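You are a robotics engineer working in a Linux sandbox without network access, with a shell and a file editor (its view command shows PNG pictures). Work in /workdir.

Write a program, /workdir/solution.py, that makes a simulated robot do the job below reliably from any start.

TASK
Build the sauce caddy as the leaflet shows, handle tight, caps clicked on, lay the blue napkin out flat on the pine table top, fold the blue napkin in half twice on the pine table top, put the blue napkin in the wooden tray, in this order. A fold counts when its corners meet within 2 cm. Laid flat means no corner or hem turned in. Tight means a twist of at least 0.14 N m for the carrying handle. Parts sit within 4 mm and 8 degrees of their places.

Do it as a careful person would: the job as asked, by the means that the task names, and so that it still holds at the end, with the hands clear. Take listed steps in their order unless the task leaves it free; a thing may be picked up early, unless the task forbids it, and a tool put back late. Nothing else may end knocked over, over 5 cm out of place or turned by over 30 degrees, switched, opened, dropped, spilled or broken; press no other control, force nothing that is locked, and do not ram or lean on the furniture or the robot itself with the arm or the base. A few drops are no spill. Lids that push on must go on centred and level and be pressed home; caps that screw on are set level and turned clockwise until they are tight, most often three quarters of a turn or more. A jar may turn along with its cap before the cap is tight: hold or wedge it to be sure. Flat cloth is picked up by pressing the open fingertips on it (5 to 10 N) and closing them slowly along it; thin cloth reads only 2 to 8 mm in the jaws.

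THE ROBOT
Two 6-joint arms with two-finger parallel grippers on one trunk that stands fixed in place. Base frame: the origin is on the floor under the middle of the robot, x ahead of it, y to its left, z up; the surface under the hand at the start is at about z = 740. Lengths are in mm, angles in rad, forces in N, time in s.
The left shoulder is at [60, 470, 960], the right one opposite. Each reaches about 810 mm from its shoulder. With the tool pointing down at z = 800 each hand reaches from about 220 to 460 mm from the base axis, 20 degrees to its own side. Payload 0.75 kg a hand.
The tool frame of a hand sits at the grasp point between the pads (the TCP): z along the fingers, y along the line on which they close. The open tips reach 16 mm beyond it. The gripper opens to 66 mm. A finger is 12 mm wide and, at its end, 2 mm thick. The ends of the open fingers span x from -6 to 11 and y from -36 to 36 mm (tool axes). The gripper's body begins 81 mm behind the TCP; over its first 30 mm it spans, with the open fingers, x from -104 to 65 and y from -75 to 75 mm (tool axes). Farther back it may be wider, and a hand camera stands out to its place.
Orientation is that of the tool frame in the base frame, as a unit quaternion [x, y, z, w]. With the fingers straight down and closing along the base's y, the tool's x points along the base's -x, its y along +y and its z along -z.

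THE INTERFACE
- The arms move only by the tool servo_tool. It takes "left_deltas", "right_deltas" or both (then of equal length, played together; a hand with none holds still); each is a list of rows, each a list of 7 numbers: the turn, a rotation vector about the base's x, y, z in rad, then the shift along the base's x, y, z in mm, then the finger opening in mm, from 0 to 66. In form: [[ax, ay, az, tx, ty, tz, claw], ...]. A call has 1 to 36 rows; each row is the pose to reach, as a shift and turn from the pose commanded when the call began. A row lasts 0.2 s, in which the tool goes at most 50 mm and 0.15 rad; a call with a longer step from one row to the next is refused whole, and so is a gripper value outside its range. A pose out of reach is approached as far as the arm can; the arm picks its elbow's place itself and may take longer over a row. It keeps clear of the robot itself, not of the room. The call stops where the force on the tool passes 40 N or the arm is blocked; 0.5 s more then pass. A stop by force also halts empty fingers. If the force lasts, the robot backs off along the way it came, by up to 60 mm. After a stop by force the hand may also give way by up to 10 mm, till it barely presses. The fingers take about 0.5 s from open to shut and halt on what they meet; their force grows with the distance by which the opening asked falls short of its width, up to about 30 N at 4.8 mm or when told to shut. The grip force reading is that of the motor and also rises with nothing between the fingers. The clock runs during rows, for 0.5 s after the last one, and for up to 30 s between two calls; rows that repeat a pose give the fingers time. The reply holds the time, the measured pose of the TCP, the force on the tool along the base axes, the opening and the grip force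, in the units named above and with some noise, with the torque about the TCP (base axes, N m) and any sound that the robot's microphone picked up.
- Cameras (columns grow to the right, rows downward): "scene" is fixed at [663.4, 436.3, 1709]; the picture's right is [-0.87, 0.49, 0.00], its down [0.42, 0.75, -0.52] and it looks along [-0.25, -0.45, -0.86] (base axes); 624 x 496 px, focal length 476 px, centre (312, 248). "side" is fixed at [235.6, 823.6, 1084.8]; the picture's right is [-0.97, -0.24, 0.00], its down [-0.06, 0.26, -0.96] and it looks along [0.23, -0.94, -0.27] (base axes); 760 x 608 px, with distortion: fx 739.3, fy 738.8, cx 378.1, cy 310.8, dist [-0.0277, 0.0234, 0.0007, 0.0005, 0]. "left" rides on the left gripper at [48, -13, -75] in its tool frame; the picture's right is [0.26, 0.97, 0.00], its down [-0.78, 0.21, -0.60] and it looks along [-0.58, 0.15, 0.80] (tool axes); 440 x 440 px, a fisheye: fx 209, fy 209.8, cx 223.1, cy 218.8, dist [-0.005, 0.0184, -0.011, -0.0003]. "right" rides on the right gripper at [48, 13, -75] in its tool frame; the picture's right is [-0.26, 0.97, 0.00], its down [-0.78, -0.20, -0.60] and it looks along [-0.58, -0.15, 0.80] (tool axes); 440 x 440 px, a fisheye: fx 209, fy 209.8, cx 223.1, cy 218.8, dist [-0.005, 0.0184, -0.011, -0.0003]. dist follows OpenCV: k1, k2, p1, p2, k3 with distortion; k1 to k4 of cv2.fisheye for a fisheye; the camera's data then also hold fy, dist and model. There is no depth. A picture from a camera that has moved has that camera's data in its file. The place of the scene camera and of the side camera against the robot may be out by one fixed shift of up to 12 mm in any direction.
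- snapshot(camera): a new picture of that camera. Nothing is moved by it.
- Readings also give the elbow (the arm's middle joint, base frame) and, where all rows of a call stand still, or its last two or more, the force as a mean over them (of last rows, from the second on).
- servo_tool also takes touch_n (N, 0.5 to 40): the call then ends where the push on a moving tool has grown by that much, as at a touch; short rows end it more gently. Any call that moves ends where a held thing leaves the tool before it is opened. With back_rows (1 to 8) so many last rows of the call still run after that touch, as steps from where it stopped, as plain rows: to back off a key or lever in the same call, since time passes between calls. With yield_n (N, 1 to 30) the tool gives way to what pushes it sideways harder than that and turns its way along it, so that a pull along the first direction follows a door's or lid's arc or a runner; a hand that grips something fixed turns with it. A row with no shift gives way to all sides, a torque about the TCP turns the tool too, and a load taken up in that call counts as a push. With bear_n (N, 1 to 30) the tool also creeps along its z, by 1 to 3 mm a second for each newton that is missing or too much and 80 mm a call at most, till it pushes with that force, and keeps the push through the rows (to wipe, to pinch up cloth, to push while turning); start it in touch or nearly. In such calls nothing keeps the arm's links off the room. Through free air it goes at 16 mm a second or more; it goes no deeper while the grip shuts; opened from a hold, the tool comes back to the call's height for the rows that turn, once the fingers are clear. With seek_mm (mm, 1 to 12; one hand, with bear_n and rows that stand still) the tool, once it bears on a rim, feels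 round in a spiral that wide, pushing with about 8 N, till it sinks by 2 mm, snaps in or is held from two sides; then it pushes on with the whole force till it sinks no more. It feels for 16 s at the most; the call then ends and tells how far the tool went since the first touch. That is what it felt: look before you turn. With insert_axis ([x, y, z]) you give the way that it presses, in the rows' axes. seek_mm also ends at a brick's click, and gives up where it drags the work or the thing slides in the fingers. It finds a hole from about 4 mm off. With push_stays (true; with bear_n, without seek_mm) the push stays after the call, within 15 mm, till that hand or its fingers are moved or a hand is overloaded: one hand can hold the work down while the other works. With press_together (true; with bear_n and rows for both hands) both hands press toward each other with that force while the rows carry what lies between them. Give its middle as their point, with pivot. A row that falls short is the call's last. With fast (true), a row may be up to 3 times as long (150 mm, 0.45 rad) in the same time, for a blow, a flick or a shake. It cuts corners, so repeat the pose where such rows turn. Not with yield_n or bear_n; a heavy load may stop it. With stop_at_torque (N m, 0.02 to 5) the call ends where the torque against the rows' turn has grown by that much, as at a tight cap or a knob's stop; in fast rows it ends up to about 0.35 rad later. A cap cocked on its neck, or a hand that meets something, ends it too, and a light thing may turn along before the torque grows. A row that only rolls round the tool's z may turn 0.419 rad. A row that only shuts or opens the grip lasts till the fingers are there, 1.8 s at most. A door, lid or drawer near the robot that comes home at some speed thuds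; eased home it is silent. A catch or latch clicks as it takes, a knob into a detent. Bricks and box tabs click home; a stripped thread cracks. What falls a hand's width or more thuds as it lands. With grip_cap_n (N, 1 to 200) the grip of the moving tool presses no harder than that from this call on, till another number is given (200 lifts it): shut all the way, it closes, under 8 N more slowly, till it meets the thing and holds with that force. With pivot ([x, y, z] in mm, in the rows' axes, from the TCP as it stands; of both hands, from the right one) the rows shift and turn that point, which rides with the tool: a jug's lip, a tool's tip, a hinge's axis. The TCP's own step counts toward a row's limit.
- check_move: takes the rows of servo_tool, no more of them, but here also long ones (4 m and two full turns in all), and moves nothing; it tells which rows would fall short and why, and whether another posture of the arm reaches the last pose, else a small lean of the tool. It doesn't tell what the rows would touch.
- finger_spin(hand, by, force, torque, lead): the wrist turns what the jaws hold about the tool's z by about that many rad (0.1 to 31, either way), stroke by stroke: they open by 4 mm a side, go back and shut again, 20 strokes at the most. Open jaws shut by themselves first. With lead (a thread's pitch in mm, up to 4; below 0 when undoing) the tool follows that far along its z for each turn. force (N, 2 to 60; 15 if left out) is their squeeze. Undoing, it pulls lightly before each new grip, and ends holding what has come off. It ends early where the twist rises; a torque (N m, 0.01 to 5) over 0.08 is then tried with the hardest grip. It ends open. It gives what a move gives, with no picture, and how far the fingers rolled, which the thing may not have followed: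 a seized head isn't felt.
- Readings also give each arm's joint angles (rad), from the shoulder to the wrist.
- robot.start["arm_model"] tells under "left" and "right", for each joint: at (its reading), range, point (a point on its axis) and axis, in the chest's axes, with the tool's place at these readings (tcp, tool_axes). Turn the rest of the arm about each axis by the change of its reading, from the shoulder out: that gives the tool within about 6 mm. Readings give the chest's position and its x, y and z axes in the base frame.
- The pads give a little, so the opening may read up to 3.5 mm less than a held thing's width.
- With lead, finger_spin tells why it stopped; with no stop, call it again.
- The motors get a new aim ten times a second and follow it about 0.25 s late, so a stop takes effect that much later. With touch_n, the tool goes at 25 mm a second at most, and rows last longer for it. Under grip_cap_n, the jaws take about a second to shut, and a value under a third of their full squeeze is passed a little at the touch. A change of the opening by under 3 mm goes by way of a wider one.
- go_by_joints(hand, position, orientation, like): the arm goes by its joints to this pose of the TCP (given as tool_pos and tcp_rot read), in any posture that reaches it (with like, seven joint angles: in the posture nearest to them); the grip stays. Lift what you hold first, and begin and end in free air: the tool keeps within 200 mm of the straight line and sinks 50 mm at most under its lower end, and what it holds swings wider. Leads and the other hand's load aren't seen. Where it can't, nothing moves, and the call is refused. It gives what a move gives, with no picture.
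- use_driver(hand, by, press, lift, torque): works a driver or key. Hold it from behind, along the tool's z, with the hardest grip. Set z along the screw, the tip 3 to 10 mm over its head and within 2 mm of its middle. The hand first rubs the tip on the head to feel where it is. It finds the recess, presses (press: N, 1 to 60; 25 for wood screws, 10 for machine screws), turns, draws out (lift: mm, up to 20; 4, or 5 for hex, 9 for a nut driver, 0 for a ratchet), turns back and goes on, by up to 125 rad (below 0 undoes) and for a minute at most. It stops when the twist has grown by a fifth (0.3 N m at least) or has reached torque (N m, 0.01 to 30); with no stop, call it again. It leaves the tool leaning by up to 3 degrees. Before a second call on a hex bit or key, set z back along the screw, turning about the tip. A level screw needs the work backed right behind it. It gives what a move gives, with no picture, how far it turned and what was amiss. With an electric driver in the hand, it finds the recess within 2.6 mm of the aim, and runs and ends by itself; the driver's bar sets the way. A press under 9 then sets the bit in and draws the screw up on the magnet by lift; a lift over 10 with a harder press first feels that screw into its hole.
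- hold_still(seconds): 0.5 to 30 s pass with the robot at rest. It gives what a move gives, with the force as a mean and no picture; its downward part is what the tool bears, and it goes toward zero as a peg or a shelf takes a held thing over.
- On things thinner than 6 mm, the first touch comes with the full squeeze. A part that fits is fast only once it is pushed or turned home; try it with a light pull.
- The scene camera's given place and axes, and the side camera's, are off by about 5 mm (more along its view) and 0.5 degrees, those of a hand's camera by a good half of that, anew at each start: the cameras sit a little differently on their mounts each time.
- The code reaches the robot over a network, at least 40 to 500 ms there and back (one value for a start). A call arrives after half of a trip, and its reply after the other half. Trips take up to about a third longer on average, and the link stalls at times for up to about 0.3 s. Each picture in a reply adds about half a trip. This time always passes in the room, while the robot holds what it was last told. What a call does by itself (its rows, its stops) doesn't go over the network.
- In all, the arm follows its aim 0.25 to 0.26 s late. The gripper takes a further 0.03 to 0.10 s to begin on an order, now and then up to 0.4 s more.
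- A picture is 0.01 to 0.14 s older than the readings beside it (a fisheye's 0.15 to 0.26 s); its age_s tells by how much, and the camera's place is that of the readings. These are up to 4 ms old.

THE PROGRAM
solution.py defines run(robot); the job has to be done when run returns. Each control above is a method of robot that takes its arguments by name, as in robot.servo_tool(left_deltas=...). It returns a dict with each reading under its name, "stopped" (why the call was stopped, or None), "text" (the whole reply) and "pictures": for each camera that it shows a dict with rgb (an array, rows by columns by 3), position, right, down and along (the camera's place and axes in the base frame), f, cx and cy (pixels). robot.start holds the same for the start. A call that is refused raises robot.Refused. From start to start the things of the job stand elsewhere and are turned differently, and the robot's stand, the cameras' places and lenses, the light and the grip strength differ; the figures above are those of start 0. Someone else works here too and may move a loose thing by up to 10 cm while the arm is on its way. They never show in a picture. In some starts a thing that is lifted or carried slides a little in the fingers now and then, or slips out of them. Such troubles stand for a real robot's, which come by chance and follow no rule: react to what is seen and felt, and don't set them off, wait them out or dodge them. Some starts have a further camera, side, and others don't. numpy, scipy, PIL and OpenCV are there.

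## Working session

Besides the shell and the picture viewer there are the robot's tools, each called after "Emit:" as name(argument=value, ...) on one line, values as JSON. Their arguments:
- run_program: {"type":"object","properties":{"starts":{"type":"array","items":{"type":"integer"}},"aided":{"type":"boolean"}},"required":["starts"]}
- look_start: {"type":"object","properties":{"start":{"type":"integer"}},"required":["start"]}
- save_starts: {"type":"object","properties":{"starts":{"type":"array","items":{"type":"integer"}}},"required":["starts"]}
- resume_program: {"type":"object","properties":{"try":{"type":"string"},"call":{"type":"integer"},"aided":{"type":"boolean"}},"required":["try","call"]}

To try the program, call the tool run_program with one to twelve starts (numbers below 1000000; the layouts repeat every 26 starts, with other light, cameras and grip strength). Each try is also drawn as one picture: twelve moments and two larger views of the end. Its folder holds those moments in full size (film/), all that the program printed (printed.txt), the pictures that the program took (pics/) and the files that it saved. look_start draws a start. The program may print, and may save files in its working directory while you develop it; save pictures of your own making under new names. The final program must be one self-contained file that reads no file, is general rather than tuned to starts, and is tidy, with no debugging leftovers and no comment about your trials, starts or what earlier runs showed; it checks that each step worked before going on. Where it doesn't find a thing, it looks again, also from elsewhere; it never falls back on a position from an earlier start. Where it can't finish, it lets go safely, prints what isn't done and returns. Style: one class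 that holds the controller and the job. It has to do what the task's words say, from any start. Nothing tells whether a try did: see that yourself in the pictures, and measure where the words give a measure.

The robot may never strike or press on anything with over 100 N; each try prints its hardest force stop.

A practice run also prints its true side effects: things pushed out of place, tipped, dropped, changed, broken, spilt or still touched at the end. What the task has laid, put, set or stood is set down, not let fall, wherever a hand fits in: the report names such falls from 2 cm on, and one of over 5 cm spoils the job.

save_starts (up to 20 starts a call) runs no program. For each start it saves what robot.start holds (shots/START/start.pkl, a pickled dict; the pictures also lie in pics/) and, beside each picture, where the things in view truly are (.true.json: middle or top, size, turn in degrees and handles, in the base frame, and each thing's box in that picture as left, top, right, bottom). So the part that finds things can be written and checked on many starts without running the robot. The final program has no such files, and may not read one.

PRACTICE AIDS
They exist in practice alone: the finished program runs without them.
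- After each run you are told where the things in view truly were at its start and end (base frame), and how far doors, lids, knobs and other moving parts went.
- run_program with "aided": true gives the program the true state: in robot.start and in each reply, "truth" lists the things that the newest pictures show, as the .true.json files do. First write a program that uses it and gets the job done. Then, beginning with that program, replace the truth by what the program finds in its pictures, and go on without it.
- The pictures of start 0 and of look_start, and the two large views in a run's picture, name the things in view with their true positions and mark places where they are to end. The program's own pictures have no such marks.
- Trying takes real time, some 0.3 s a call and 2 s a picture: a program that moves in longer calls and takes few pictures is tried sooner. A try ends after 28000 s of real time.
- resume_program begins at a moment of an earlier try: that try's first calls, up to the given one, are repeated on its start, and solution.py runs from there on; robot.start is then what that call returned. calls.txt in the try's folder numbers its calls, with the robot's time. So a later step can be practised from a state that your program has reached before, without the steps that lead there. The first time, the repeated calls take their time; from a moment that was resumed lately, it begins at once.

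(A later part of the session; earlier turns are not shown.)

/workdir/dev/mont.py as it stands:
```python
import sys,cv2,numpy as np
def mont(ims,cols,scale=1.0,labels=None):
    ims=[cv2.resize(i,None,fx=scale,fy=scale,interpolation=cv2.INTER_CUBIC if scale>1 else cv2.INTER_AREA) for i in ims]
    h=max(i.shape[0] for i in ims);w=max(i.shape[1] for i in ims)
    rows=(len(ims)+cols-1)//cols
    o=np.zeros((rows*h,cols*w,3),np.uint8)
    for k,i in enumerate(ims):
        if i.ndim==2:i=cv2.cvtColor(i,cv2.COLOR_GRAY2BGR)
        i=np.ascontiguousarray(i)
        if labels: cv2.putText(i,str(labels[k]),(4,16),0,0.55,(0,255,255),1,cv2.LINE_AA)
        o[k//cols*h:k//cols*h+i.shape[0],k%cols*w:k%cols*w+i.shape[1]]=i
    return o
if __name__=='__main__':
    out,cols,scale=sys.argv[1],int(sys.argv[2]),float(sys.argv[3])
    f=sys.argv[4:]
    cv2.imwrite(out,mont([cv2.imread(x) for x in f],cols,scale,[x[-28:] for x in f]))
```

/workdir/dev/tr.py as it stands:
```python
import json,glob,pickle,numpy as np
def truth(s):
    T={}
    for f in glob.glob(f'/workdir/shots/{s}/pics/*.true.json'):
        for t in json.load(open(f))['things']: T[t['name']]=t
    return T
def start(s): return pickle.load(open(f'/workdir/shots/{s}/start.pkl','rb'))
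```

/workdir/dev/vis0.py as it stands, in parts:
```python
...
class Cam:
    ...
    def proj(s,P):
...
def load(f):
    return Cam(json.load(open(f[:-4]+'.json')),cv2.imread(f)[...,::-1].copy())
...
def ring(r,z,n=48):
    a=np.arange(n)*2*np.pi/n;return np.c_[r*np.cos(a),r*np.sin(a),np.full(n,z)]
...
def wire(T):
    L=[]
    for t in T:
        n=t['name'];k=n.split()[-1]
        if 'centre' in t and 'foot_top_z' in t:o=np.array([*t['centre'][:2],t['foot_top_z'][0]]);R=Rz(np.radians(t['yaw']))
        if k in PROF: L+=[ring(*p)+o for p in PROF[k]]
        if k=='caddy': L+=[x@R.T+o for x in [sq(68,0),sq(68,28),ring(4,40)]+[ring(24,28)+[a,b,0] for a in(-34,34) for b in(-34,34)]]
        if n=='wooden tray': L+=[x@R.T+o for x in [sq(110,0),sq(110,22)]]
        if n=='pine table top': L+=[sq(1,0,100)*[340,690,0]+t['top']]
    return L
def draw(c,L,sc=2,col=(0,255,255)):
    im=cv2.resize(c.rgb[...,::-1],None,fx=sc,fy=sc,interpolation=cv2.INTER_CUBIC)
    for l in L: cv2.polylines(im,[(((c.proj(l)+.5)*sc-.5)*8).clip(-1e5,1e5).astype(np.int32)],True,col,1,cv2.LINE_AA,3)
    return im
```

View /workdir/v/a.png

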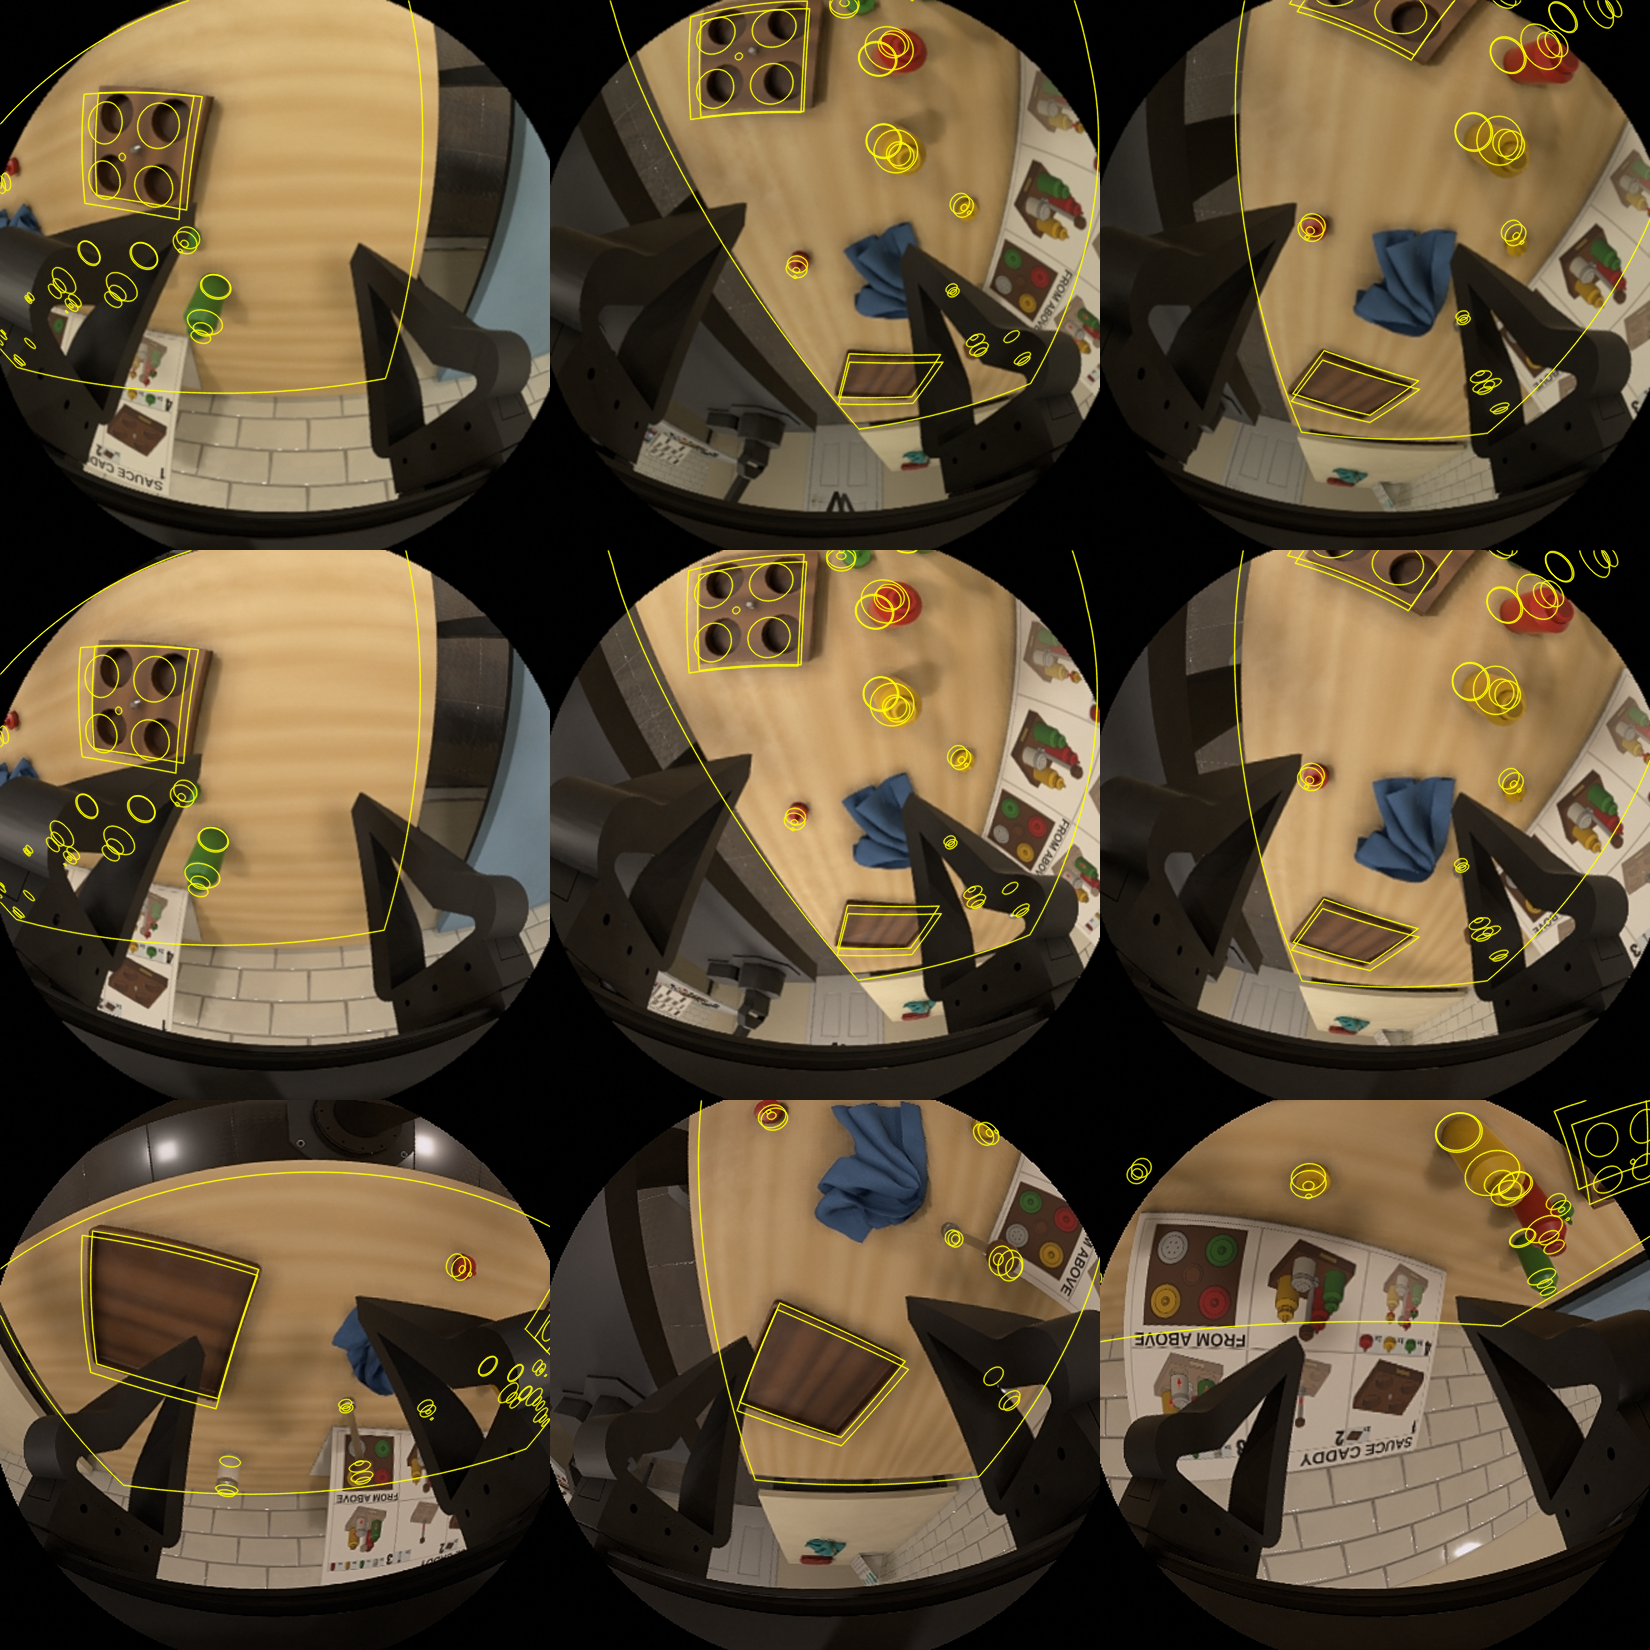

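View /workdir/v/b.png

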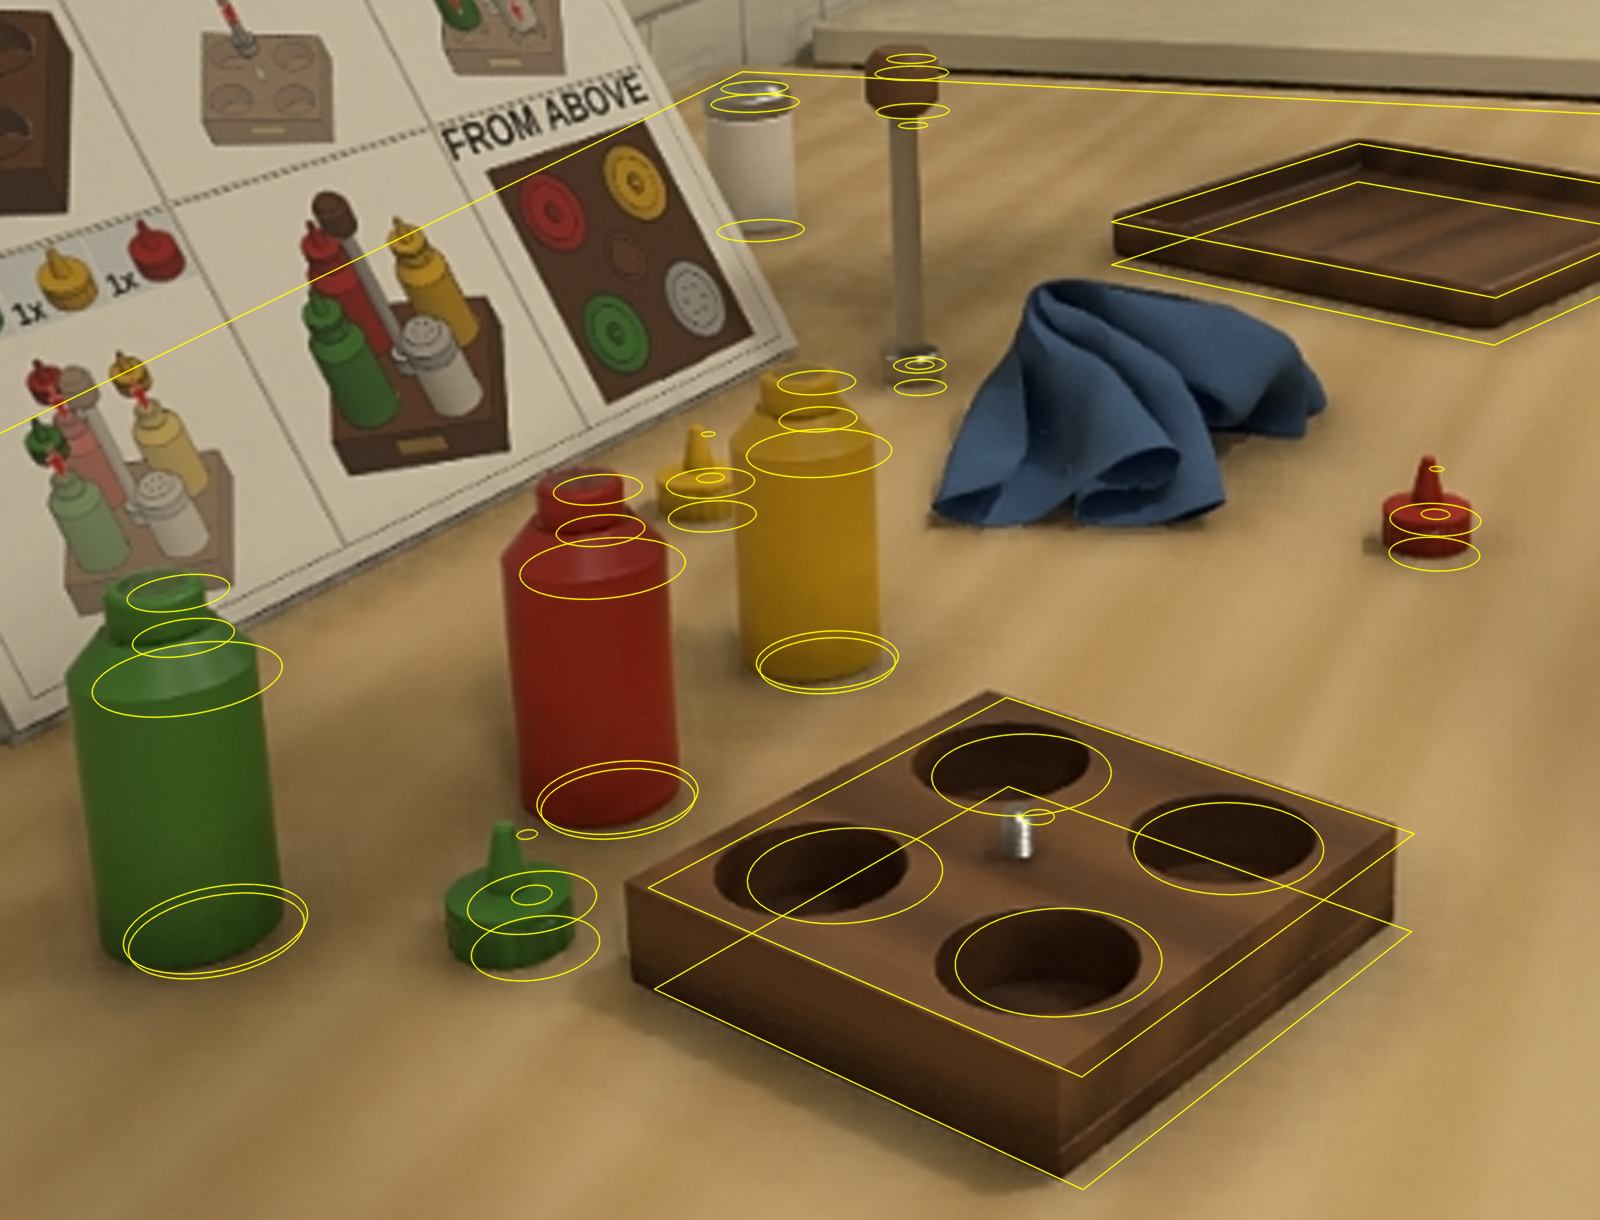

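```bash
cd /workdir; cat > dev/vis1.py <<'E'
from vis0 import *
def ramp(x,a,b): return np.clip((x-a)/(b-a),0,1)
def sample(im,uv):
    uv=np.asarray(uv,np.float32);sh=uv.shape[:-1];u=uv.reshape(-1,sh[-1],2) if uv.ndim>2 else uv.reshape(-1,1,2)
    o=cv2.remap(im,u[...,0].copy(),u[...,1].copy(),cv2.INTER_LINEAR,borderValue=0)
    return o.reshape(*sh,*im.shape[2:])
def classes(c):
    rgb=c.rgb.astype(np.float32);sm=cv2.GaussianBlur(rgb,(0,0),.7)+4
    R,G,B=sm[...,0],sm[...,1],sm[...,2]
    a,b=np.log(R/G),np.log(B/G)
    m=(a>.05)&(a<.55)&(b<-.3)&(b>-.85)&(G>70)
    t=np.median(sm[m],0) if m.sum()>500 else np.array([190,148,92.])
    a=a-np.log(t[0]/t[1]);b=b-np.log(t[2]/t[1]);l=np.log(G/t[1]);lr=np.log(R/t[0])
    c.t=t;c.a,c.b,c.l=a,b,l;c.sm=sm
    M=dict(red=ramp(a,.42,.6),green=ramp(a,-.3,-.5)*ramp(b,.35,.15),
      yellow=ramp(b,-.3,-.55)*ramp(a,-.2,-.1)*ramp(a,.35,.25),
      blue=ramp(b-a,.8,1.05)*ramp(b,.4,.55),
      brown=ramp(a-.15*l,.12,.2)*ramp(a,.0,.06)*ramp(a,.55,.45)*ramp(l,-.15,-.35)*ramp(b,-.45,-.3),
      white=ramp(b,.14,.26)*ramp(b-a,1,.8)*ramp(l,-1.0,-.75)*ramp(a,.05,-.03),
      dark=ramp(lr,-.85,-1.15)*ramp(a,.04,-.02)*ramp(a,-.5,-.4)*ramp(b-a,1.,.85),
      pine=ramp(np.abs(a),.14,.08)*ramp(np.abs(b+.03),.28,.18)*ramp(l,-.9,-.7))
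    c.M={k:v.astype(np.float32) for k,v in M.items()}
    return c
COL=dict(red=(0,0,255),green=(0,255,0),yellow=(0,255,255),blue=(255,0,0),brown=(0,70,140),white=(255,255,255),dark=(120,0,120),pine=(90,110,110))
def paint(c): return np.clip(sum(c.M[k][...,None]*np.array(v) for k,v in COL.items()),0,255).astype(np.uint8)
E
cd dev; python3 -c "
from vis1 import *
fs=['../shots/%d/pics/000_scene.png'%i for i in (1,16,23,24,3,9)]+['../shots/%d/pics/000_%s.png'%(i,h) for i,h in ((1,'left'),(16,'right'),(23,'left'))]
cs=[classes(load(f)) for f in fs]
cv2.imwrite('../v/a.png',mont([paint(c) for c in cs],3,.9))
T=np.array([classes(load(f)).t for f in glob.glob('../shots/*/pics/*.png')])
print(np.percentile(np.c_[T[:,1],np.log(T[:,0]/T[:,1]),np.log(T[:,2]/T[:,1])],[0,5,50,95,100],axis=0))
"
```

```text
[[ 1.09773643e+02  1.49597093e-01 -5.19257426e-01]
 [ 1.19414132e+02  1.79271562e-01 -4.51154393e-01]
 [ 1.36687546e+02  2.21650392e-01 -4.06058997e-01]
 [ 1.64122370e+02  2.64533365e-01 -3.51450279e-01]
 [ 1.84889313e+02  3.52315605e-01 -3.33018243e-01]]
```

View /workdir/v/a.png

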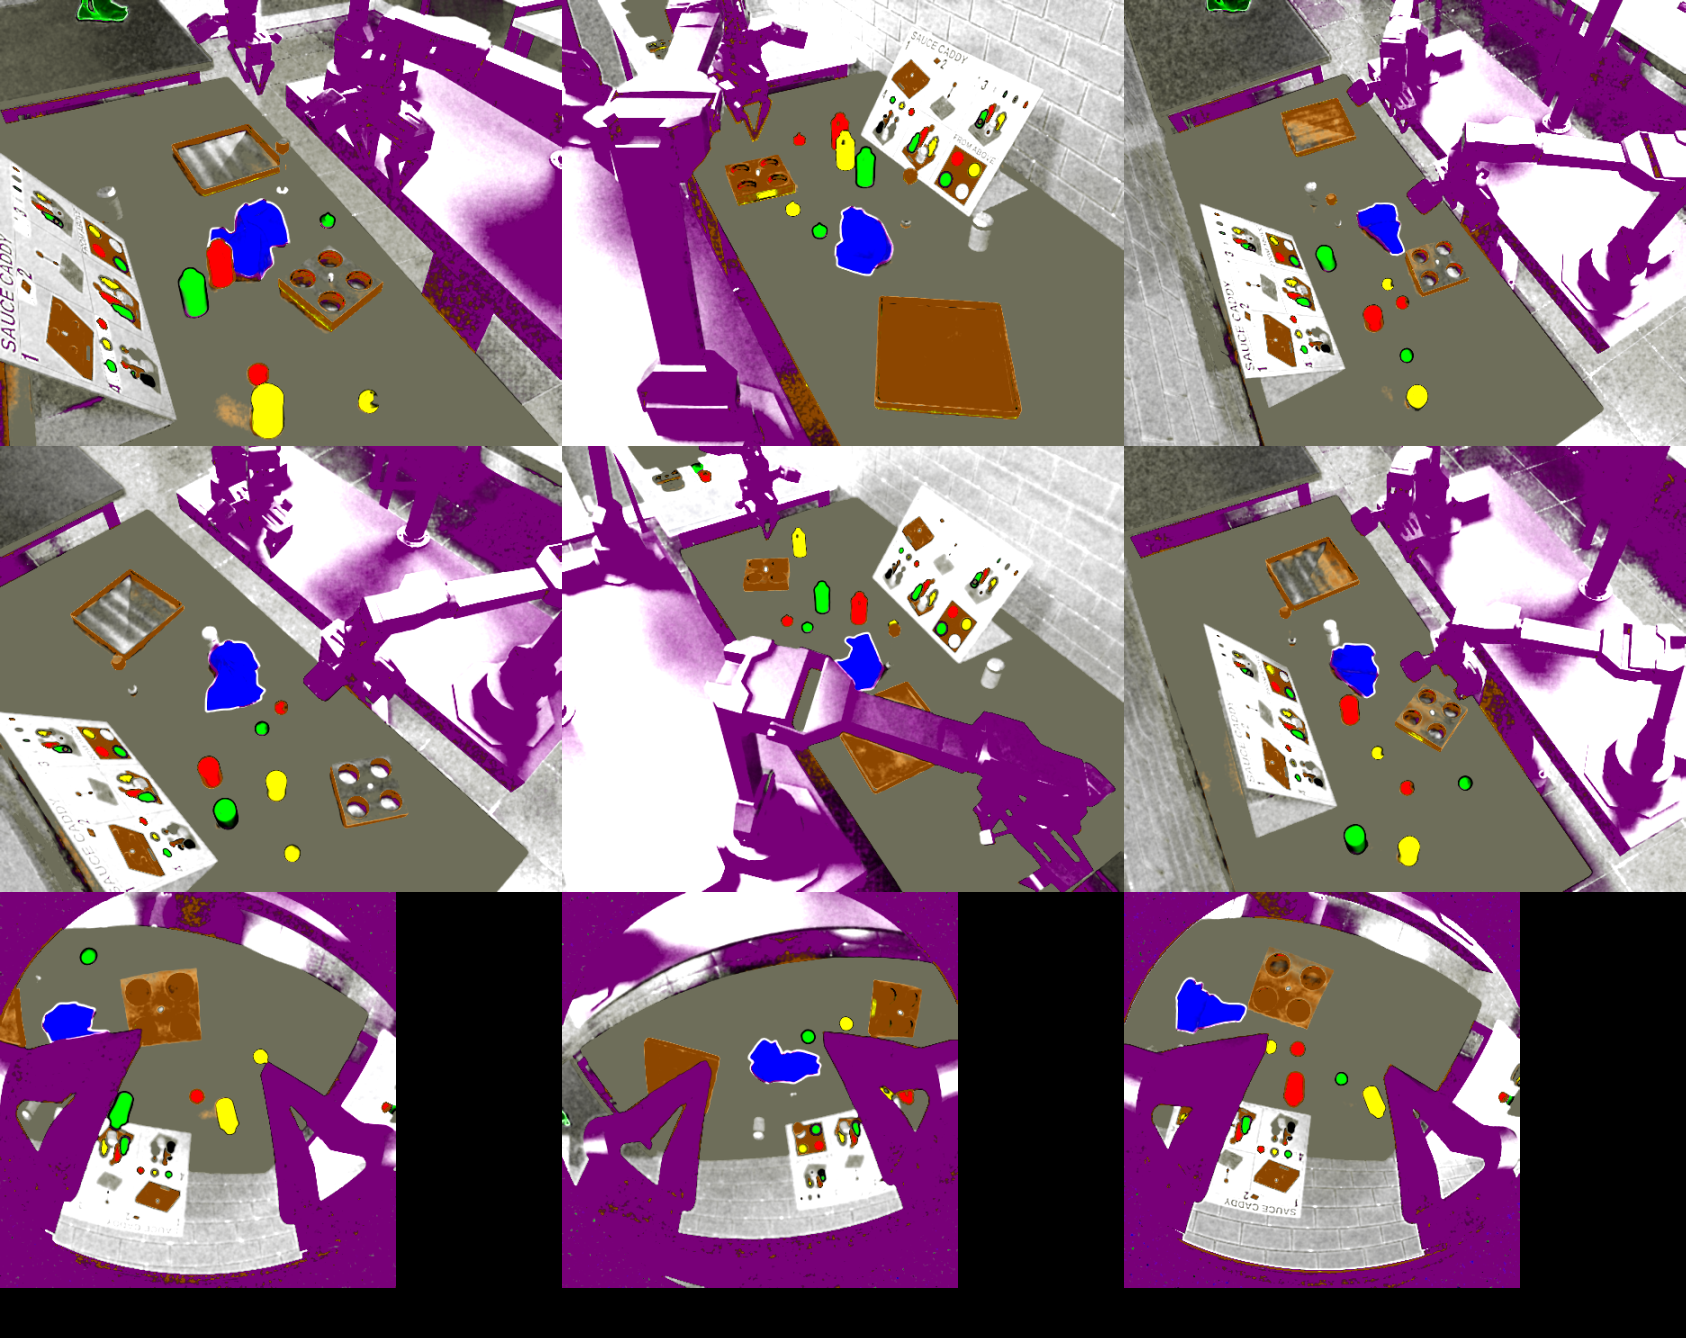

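```bash
cd /workdir; sed -i 's/brown=ramp(a-.15\*l,.12,.2)\*ramp(a,.0,.06)\*ramp(a,.55,.45)\*ramp(l,-.15,-.35)\*ramp(b,-.45,-.3)/brown=ramp(a+.35*b,.04,.09)*ramp(a,-.1,-.04)*ramp(a,.6,.48)*ramp(l,-.15,-.35)/' dev/vis1.py
cat > dev/vis2.py <<'E'
from vis1 import *
PROF.update({'bottle':[(20.5,0),(22.5,2),(22.5,72),(12,83),(12,93.5),(10.5,95)],'cap':[(16,0),(16,12),(5,15),(2.3,32)],'shaker':[(20.5,0),(22.5,2),(22.5,69),(17,74.5),(8,76)],'handle':[(12,0),(12,12),(6,13),(6,114),(10,114),(15,120),(15,136),(10,142)]})
CAD=dict(half=68,top=28,off=34,r=24.5)
def lathe(prof,e,n=40):
    pr=np.array([(0,prof[0][1]),*prof,(0,prof[-1][1])],float);d=np.diff(pr,axis=0);ln=np.hypot(*d.T);nr,nz=d[:,1]/ln,-d[:,0]/ln
    rho,az=np.hypot(e[0],e[1])+1e-6,np.arctan2(e[1],e[0]);ph=(np.arange(n)+.5)*2*np.pi/n
    F=nr[:,None]*(rho*np.cos(ph)-pr[:-1,:1])+(nz*(e[2]-pr[:-1,1]))[:,None]
    rows=[]
    for i in range(1,len(pr)-1):
        if d[i-1,0]*d[i,1]-d[i-1,1]*d[i,0]>0:
            k=max(1,int(18/pr[i,0]))
            rows+=[(*pr[i],a,0,0,1,nr[i-1]+nr[i],nz[i-1]+nz[i]) for a in ph[::k][(F[i-1]*F[i])[::k]<0]]
        if abs(nr[i])>1e-6:
            c=(pr[i,0]-nz[i]*(e[2]-pr[i,1])/nr[i])/rho
            if abs(c)<1:
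                m=int(ln[i]/3)
                rows+=[(*(pr[i]+d[i]*(j+.5)/m),sg*np.arccos(c),*d[i]/ln[i],0,nr[i],nz[i]) for j in range(m) for sg in(-1,1)]
    r,z,a,tr,tz,ta,mr,mz=np.array(rows).T;c,s=np.cos(a+az),np.sin(a+az)
    P=np.c_[r*c,r*s,z];T=np.c_[tr*c-ta*s,tr*s+ta*c,tz];N=np.cross(T,P-e);N/=np.linalg.norm(N,axis=1)[:,None]
    N*=np.sign((N*np.c_[mr*c,mr*s,mz]).sum(1))[:,None]
    V=P+N*.8-e;V/=np.linalg.norm(V,axis=1)[:,None]
    X=(P+N*.8)[:,None]+V[:,None]*np.linspace(-1.1,1.1,111)[:,None]*pr[-1,1]
    pp=pr[1:-1]
    ok=~(np.hypot(X[...,0],X[...,1])<np.interp(X[...,2],pp[:,1]+1e-6*np.arange(len(pp)),pp[:,0],left=0,right=0)).any(1)
    return P[ok],T[ok],N[ok]
def box(hx,hy,top,e,step=5,skip=3):
    P,T,N=[],[],[]
    for k in range(4):
        n=Rz(k*np.pi/2)[:,0];t=Rz(k*np.pi/2)[:,1];a,b=(hx,hy) if k%2==0 else (hy,hx)
        u=np.arange(-b+skip,b-skip+.1,step)
        P.append(n*a+u[:,None]*t+[0,0,0 if e@n>a else top]);T.append(np.tile(t,(len(u),1)));N.append(np.tile(n,(len(u),1)))
    return np.vstack(P),np.vstack(T),np.vstack(N)
def wells():
    u=ring(1,0,32);o=CAD['off']
    return np.vstack([u*CAD['r']+[a,b,CAD['top']] for a in(-o,o) for b in(-o,o)]),np.tile(np.cross([0,0,1],u),(4,1)),np.tile(u,(4,1))
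def contours(c,T):
    out=[]
    for t in T:
        n=t['name'];k=n.split()[-1]
        if 'foot_top_z' in t:o=np.array([*t['centre'][:2],t['foot_top_z'][0]]);R=Rz(np.radians(t['yaw']))
        elif n=='pine table top':o=np.array(t['top']);R=np.eye(3)
        else: continue
        e=(c.p-o)@R;L=[]
        if k in PROF:L=[(lathe(PROF[k],e),n.split()[0] if k in('cap','bottle') else None,k)]
        if k=='caddy':L=[(box(CAD['half'],CAD['half'],CAD['top'],e),'brown',k),(wells(),'hole','well')]
        if n=='wooden tray':L=[(box(110,110,22,e,8,12),'brown','tray')]
        if n=='pine table top':
            P,Tn,N=box(340,690,0,e,12);m=N[:,0]<.5;L=[((P[m],Tn[m],N[m]),'pine','table')]
        out+=[(P@R.T+o,Tn@R.T,N@R.T,cl,k) for (P,Tn,N),cl,k in L]
    return out
def edges(c,P,T,N,cl,rng):
    uv=c.proj(P);t=c.proj(P+T*.2)-uv;n=np.c_[t[:,1],-t[:,0]];n/=np.linalg.norm(n,axis=1)[:,None]+1e-9
    n*=np.sign(((c.proj(P+N*.2)-uv)*n).sum(1))[:,None]
    s=np.arange(-rng-2.5,rng+2.6,.5);X=uv[:,None]+n[:,None]*s[:,None]
    C=sample(c.sm,X);free=sample(c.free,X)
    g=np.linalg.norm(C[:,6:-4]-C[:,4:-6],axis=2);lum=C.sum(2);sc=g/(lum[:,5:-5]/3+20)
    g2=np.linalg.norm(C[:,10:]-C[:,:-10],axis=2)
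    if cl=='hole': sc=sc*(lum[:,7:-3]>lum[:,3:-7])
    elif cl: M=sample(c.M[cl],X);sc=np.sqrt(sc)*.4*np.clip(M[:,:-10]-M[:,10:],0,1)
    s=s[5:-5];sc=sc*np.exp(-.5*(s/rng)**2)
    pk=np.zeros_like(g,bool);pk[:,2:-2]=(g[:,2:-2]>=g[:,1:-3])&(g[:,2:-2]>=g[:,3:-1])
    sc=sc*pk;i=sc.argmax(1).clip(2,len(s)-3);j=np.arange(len(P))
    a,b,d=g[j,i-2],g[j,i],g[j,i+2];off=s[i]+np.clip(.5*(a-d)/np.minimum(a-2*b+d,-1e-3),-.5,.5)
    ok=(sc[j,i]>.04)&(free[j,i+1]>.99)&(free[j,i+9]>.99)&(free[:,len(s)//2+5]>.99)&((P-c.p)@c.R[:,2]>10)
    return P[ok],(uv+n*off[:,None])[ok],n[ok]
def fitcam(c,T,rngs=(14,10,6,4,2.5,2),use=('bottle','cap','caddy','well','tray','table')):
    p0,R0=c.p.copy(),c.R.copy();x=np.zeros(6);sig=np.array([.06]*3+[12]*3)
    def put(x): c.R=ex(x[:3])@R0;c.p=p0+x[3:]
    for rg in rngs:
        E=[(*edges(c,*k[:4],rg),k[4]) for k in contours(c,T) if k[4] in use]
        P,U,N=[np.vstack([e[i] for e in E]) for i in range(3)];K=np.concatenate([[e[3]]*len(e[0]) for e in E])
        def res(x): put(x);return ((c.proj(P)-U)*N).sum(1)
        for it in range(5):
            r=res(x);J=np.array([(res(x+np.eye(6)[i]*sig[i]*1e-3)-r)/(sig[i]*1e-3) for i in range(6)]).T
            w=1/(1+(r/(rg*(.25 if it else .6)))**2)/(rg*.4)**2
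            H=J.T@(J*w[:,None])+np.diag(sig**-2.);x=x-np.linalg.solve(H,J.T@(w*r)+x/sig**2)
        r=res(x)
    c.E=(P,U,N,K,r)
    return x,np.linalg.inv(H),r
def drawc(c,T,sc=2):
    im=draw(c,[],sc)
    for k in contours(c,T):
        for u in c.proj(k[0]):
            if np.abs(u).max()<2000:cv2.circle(im,tuple((((u+.5)*sc-.5)*8).astype(int).tolist()),7,(255,255,0),-1,cv2.LINE_AA,3)
    return im
def fmask(run,h):
    fs=sorted(glob.glob(f'{run}/pics/*{h}.png'))[1:37]
    m=np.percentile([cv2.imread(f)[...,2] for f in fs],90,axis=0)>105
    return cv2.erode(m.astype(np.uint8),np.ones((3,3),np.uint8)).astype(np.float32)
E
cat > dev/cal1.py <<'E'
from vis2 import *
from tr import *
out=[];ims=[]
for s in (0,26,52,5):
    run=f'../runs/004_start{s}';log=pickle.load(open(run+'/log.pkl','rb'))
    T={}
    for l in log:
        for t in l[3].get('truth',[]):T[t['name']]=t
    T=list(T.values())
    for h in SIDE:
        fm=fmask(run,h)
        fs=sorted(glob.glob(f'{run}/pics/*{h}.png'))[1:]
        ls=[l for l in log if l[1]=='snapshot' and l[2]['camera']==h]
        for f,l in list(zip(fs,ls))[:37]:
            c=classes(load(f));c.free=fm;p0,R0=c.p.copy(),c.R.copy()
            x,C,r=fitcam(c,T)
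            out.append(dict(s=s,h=h,f=f,r=l[3],p0=p0,R0=R0,p=c.p,R=c.R,C=C,med=np.median(np.abs(r)),n=len(r),E=c.E))
            if s==0 and len(out)%9==2: ims.append(drawc(c,T,1.25))
pickle.dump(out,open('cal1.pkl','wb'))
cv2.imwrite('../v/a.png',mont(ims[:6],3))
print(np.percentile([o['med'] for o in out],[10,50,90,100]),np.percentile([o['n'] for o in out],[10,50,90]))
K=np.concatenate([o['E'][3] for o in out]);r=np.concatenate([o['E'][4] for o in out])
for k in set(K):print(k,(K==k).sum(),np.percentile(r[K==k],[16,50,84]).round(2))
E
cd dev; time python3 cal1.py
```

```text
[0.1582703  0.2947115  0.39223146 0.47711375] [108.  375.5 594. ]
tray 12458 [-0.16  0.17  0.68]
bottle 33822 [-0.22  0.23  0.7 ]
table 10869 [-0.55 -0.12  0.09]
well 12212 [-0.7   0.04  0.87]
caddy 14882 [-0.16  0.14  0.52]
cap 19790 [-0.28  0.11  0.5 ]
real	0m32.091s
user	0m31.859s
sys	0m0.189s
```

View /workdir/v/a.png

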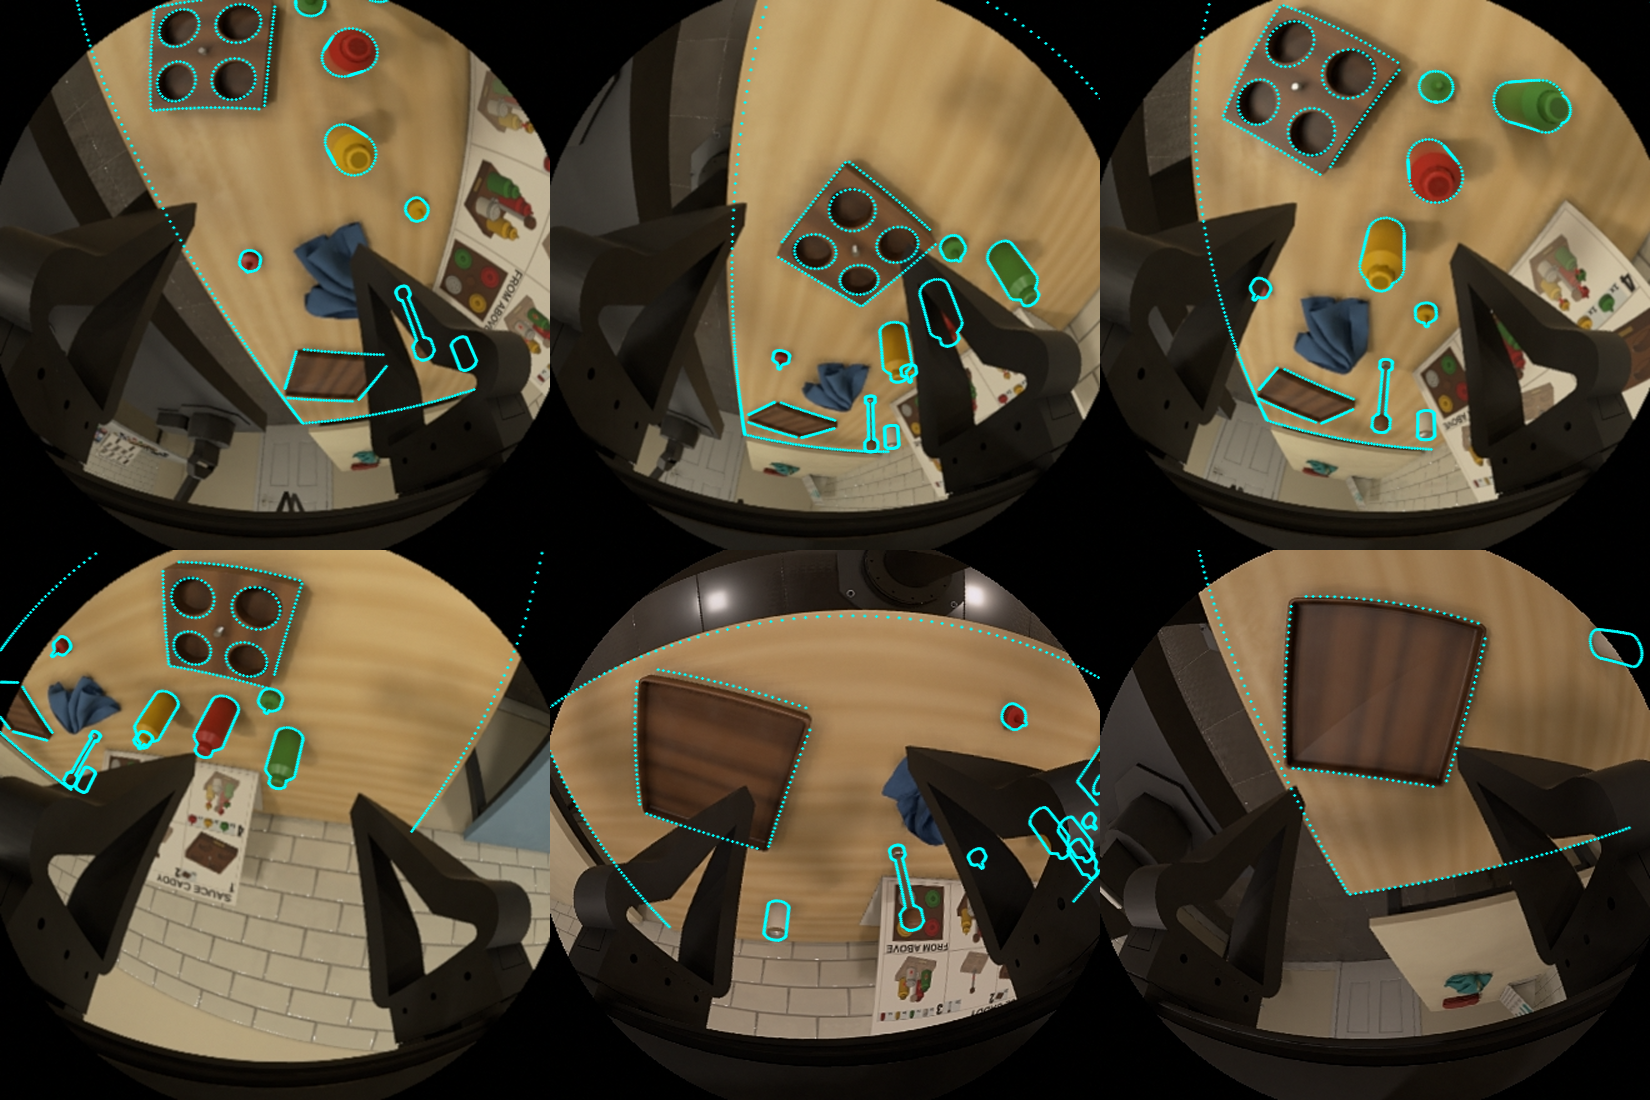

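```bash
cd /workdir/dev; cat > cal2.py <<'E'
from vis2 import *
from tr import *
from scipy.optimize import minimize
O=[o for o in pickle.load(open('cal1.pkl','rb')) if o['h']=='left' and (o['E'][3]=='well').sum()>110][::3]
cs=[]
for o in O:
    c=classes(load(o['f']));c.free=fmask('../runs/004_start%d'%o['s'],'left');c.p,c.R=o['p'],o['R'];cs.append((c,[truth(o['s']%26)['sauce caddy']]))
for s in (0,8,14,9,15,26,28):
    c=classes(load(f'../shots/{s}/pics/000_side.png'));c.free=np.ones(c.l.shape,np.float32);T=list(truth(s).values());fitcam(c,T);cs.append((c,[truth(s)['sauce caddy']]))
def cost():
    return np.mean([np.mean(np.minimum(np.abs(fitcam(c,T,(3,2))[2]),1)) for c,T in cs])
for k,vals in (('off',[32,32.5,33,33.5,34]),('r',[24,24.25,24.5,24.75,25,25.5]),('top',[26,27,28,29,30]),('off',[32.5,32.75,33,33.25,33.5]),('half',[67.75,68,68.25,68.5])):
    res=[]
    for v in vals: CAD[k]=v;res.append(cost())
    CAD[k]=vals[np.argmin(res)];print(k,vals,np.round(res,3))
E
python3 cal2.py
```

```text
off [32, 32.5, 33, 33.5, 34] [0.197 0.214 0.238 0.266 0.288]
r [24, 24.25, 24.5, 24.75, 25, 25.5] [0.199 0.193 0.192 0.201 0.21  0.206]
top [26, 27, 28, 29, 30] [0.216 0.215 0.196 0.205 0.216]
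off [32.5, 32.75, 33, 33.25, 33.5] [0.208 0.225 0.238 0.248 0.268]
half [67.75, 68, 68.25, 68.5] [0.222 0.214 0.201 0.203]
```

```bash
cd /workdir/dev; sed -i "s/^for k,vals in .*/for k,vals in (('off',[31,31.5,31.75,32,32.25]),('r',[24,24.25,24.5,24.75]),('top',[27,27.5,28,28.5,29]),('half',[67.75,68,68.25,68.5])):/" cal2.py; python3 cal2.py; sed -i "s/off=34,r=24.5/off=32,r=24.5/" vis2.py; python3 cal1.py
cat > cal3.py <<'E'
from vis2 import *
np.set_printoptions(precision=2,suppress=True,linewidth=200)
O=pickle.load(open('cal1.pkl','rb'))
for o in O:
    h=o['h'];q=np.delete(o['r'][h+'_joint angles'],2);p,R,pts,ax=fk(h,q,True)
    J=np.vstack([ax.T,np.cross(ax,o['p0']-pts).T]);e=np.r_[rv(o['R']@o['R0'].T),o['p']-o['p0']]
    dq=np.linalg.solve(J,e);Ji=np.linalg.inv(J);sd=np.sqrt(np.diag(Ji@o['C']@Ji.T))
    if o['s']==0 and h=='left': print(q,np.degrees(dq),'%.2f'%np.degrees(sd).max(),'tcp',(e[3:]+np.cross(e[:3],p-o['p0'])).round(1))
E
python3 cal3.py
```

```text
off [31, 31.5, 31.75, 32, 32.25] [0.194 0.189 0.189 0.192 0.2  ]
r [24, 24.25, 24.5, 24.75] [0.193 0.187 0.19  0.198]
top [27, 27.5, 28, 28.5, 29] [0.202 0.193 0.19  0.198 0.199]
half [67.75, 68, 68.25, 68.5] [0.192 0.189 0.192 0.188]
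[0.15576007 0.28182663 0.38874713 0.4964106 ] [109.  344.  561.5]
tray 12418 [-0.16  0.17  0.67]
bottle 34046 [-0.22  0.23  0.69]
cap 19802 [-0.27  0.12  0.5 ]
caddy 14519 [-0.19  0.11  0.51]
well 6959 [-0.84  0.    0.87]
table 11162 [-0.61 -0.11  0.1 ]
[ 0.11  0.17  1.72  0.01  1.26 -0.31] [-3.16 -1.36  2.78  4.49 -1.58 -0.98] 0.36 tcp [-7.7  7.6 -4.4]
[ 0.7   0.67  0.75  0.02  1.72 -1.47] [-1.32  0.97 -1.89  2.4   2.44  1.23] 0.40 tcp [0.5 4.7 1. ]
[ 0.84  0.71  0.82 -0.01  1.62 -0.88] [-1.47  0.38 -0.71  2.43  1.74  1.03] 0.34 tcp [1.6 6.4 0.1]
[ 0.08  0.12  1.58 -0.    1.45 -0.89] [-1.75  1.36  0.12  3.53 -0.45  0.55] 0.26 tcp [ 2.3 -0.5 -9.9]
[ 0.14 -0.19  2.01 -0.03  1.33  0.52] [-4.74 -0.64  2.78  4.31 -2.56 -3.36] 0.25 tcp [ -4.   10.1 -11.2]
[ 0.62 -0.11  1.88  0.02  1.39 -0.97] [-1.24 -0.08  0.31  2.33  0.69  1.73] 0.25 tcp [-3.7  1.3 -1. ]
[ 0.28  0.39  1.39  0.    1.37 -1.23] [-1.74  1.29 -2.33  2.95  2.82  0.69] 0.26 tcp [1.8 3.6 1.6]
[ 0.33 -0.25  2.   -0.01  1.39 -0.91] [-2.66  1.31  0.43  3.3  -0.98 -0.61] 0.24 tcp [ 3.   0.8 -8.8]
[ 0.67 -0.15  1.96 -0.    1.35 -0.87] [-1.3  -0.12  0.39  2.32  0.61  1.68] 0.25 tcp [-3.8  1.7 -1.4]
[ 0.57 -0.37  2.32 -0.01  0.43 -0.  ] [-1.82 -0.29  0.47  3.9   0.69 -0.32] 0.47 tcp [-0.3  7.2 -3.2]
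[ 0.3  -0.05  2.02  0.02  1.18 -1.36] [-1.32 -0.25  0.23  2.61  0.84  1.64] 0.21 tcp [-4.1  0.1  0.5]
[ 0.77  0.52  1.06  0.01  1.58 -1.99] [-0.43 -1.81  3.69  1.26 -1.79  2.  ] 0.33 tcp [-5.9  4.8 -3.5]
[ 0.76  0.33  1.51 -0.02  1.33 -0.47] [-1.66  0.01 -0.27  2.5   1.6   0.88] 0.20 tcp [-0.3  6.1  1.3]
[ 0.41  0.51  1.1  -0.04  1.55  1.26] [-1.99 -0.66  0.87  3.27  0.61  0.31] 0.33 tcp [-3.1  7.6  0.9]
[ 0.59  0.28  1.56  0.01  1.34 -1.03] [-1.21 -0.35  0.5   2.22  0.58  1.65] 0.26 tcp [-2.8  3.5  0.3]
[ 0.97  0.84  0.58  0.02  1.72 -1.49] [-0.61 -4.16  9.44  1.18 -5.1   1.71] 0.86 tcp [-2.9  7.5 -8.2]
[ 0.73  0.23  1.53 -0.05  1.17  0.13] [-1.39 -0.28  0.41  2.33  0.97  1.12] 0.22 tcp [-1.6  6.6 -1.2]
[ 0.88  0.39  1.32 -0.01  1.41  0.32] [-1.94 -0.78  0.96  2.75  0.87  0.36] 0.31 tcp [0.3 9.8 1.2]
[ 0.35  0.36  1.38 -0.38  0.97  0.76] [-2.58  0.77 -1.86  5.3   2.54 -0.03] 2.14 tcp [ 0.4 12.7 -3.8]
[ 0.52  0.62  1.01  0.02  1.53 -1.15] [-1.65  1.02 -2.05  2.75  2.63  0.92] 0.26 tcp [1.4 5.3 1.7]
[ 0.75  0.04  1.73 -0.02  1.31  0.04] [-2.97  0.64 -1.69  3.66  2.66 -0.73] 0.35 tcp [4.  6.5 3.9]
[ 0.17 -0.25  2.13 -0.06  1.17  0.48] [-4.41 -0.26  2.25  4.53 -2.25 -2.99] 0.25 tcp [ -3.4   8.3 -10.7]
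[ 0.54 -0.21  2.15 -0.1   1.02  0.51] [-2.95 -1.05  2.07  3.35 -1.18 -0.77] 0.25 tcp [-4.   9.3 -5.9]
[ 0.1   0.02  1.8  -0.    1.33  0.09] [-3.21  0.74  0.45  4.34  0.08 -1.03] 0.22 tcp [-1.6  5.5 -6.9]
[ 0.75  0.35  1.25 -0.01  1.55  1.03] [-1.8  -1.54  1.96  2.64  0.21  0.41] 0.39 tcp [-3.3 10.2  2.1]
[ 0.5   0.07  1.81  0.02  1.1  -0.01] [-1.53  0.25 -0.66  2.49  1.83  1.03] 0.36 tcp [-1.1  3.9  1. ]
[ 0.82  0.02  1.7   0.01  1.43 -0.23] [-1.67  0.04 -0.16  2.34  1.44  0.91] 0.22 tcp [-1.1  4.8  0.7]
[ 0.27 -0.16  2.12 -0.1   1.07  0.69] [-3.67 -0.19  0.92  4.48 -0.29 -1.85] 0.20 tcp [-3.8  7.4 -4.9]
[ 0.18 -0.38  2.33  0.26  0.63 -0.43] [-2.53  0.44 -0.85  4.33  2.29 -1.07] 0.33 tcp [0.6 4.3 1.3]
[ 0.97  0.3   1.44 -0.04  1.21  0.15] [-1.37 -0.39  0.76  2.19  0.86  1.18] 0.20 tcp [-0.1  7.9 -2. ]
[ 0.3   0.54  1.02 -0.03  1.5   0.36] [-2.55 -0.68  1.37  4.06 -0.17 -0.57] 0.48 tcp [-1.8 10.1 -1.7]
[ 0.87  0.77  0.83 -0.05  1.08  0.11] [-1.38 -0.52  1.16  2.6   0.53  0.98] 0.49 tcp [ 2.1  9.  -3.2]
[ 0.22 -0.33  2.3  -0.13  0.87  0.4 ] [-4.27  0.18  1.97  5.11 -2.65 -3.09] 0.29 tcp [ -2.2   8.4 -11.4]
[ 0.92  0.74  0.83  0.01  1.59 -1.24] [-0.88 -2.15  5.43  1.51 -3.13  1.7 ] 0.42 tcp [-1.9  7.6 -7.8]
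[ 0.63  0.51  1.02 -0.02  1.66  0.69] [-1.76 -1.99  2.89  2.73 -0.55  0.42] 0.42 tcp [-4.1 10.   2.1]
[ 0.09  0.56  1.12  0.01  1.54 -0.16] [-2.14  1.97 -1.94  3.85  1.91  0.11] 0.46 tcp [ 1.4  4.9 -6.8]
[-0.03 -0.19  1.97  0.    1.36 -0.04] [-0.52 -0.06  1.88  2.69 -2.24  1.33] 0.35 tcp [-0.6 -6.5 -9.3]
```

```bash
cd /workdir/dev; cat > t.py <<'E'
from vis2 import *
from tr import *
O=[o for o in pickle.load(open('cal1.pkl','rb')) if o['h']=='left' and (o['E'][3]=='caddy').sum()>95]
ims=[]
for o in O[::max(1,len(O)//12)][:12]:
    c=load(o['f']);c.p,c.R=o['p'],o['R'];t=truth(o['s']%26)['sauce caddy'];R=Rz(np.radians(t['yaw']))
    g=np.arange(-80,80,.4);X=np.stack([*np.meshgrid(g,-g),np.full((400,400),28)],-1)@R.T+[*t['centre'][:2],740]
    im=np.clip(sample(c.rgb,c.proj(X))[...,::-1]*1.6,0,255).astype(np.uint8)
    for p in np.vstack([wells()[0],sq(68,0)]):cv2.circle(im,(int(round((p[0]+80)/.4)),int(round((80-p[1])/.4))),1,(255,255,0),-1)
    ims.append(im)
cv2.imwrite('../v/a.png',mont(ims,4))
E
python3 t.py
```

```text
(no output)
```

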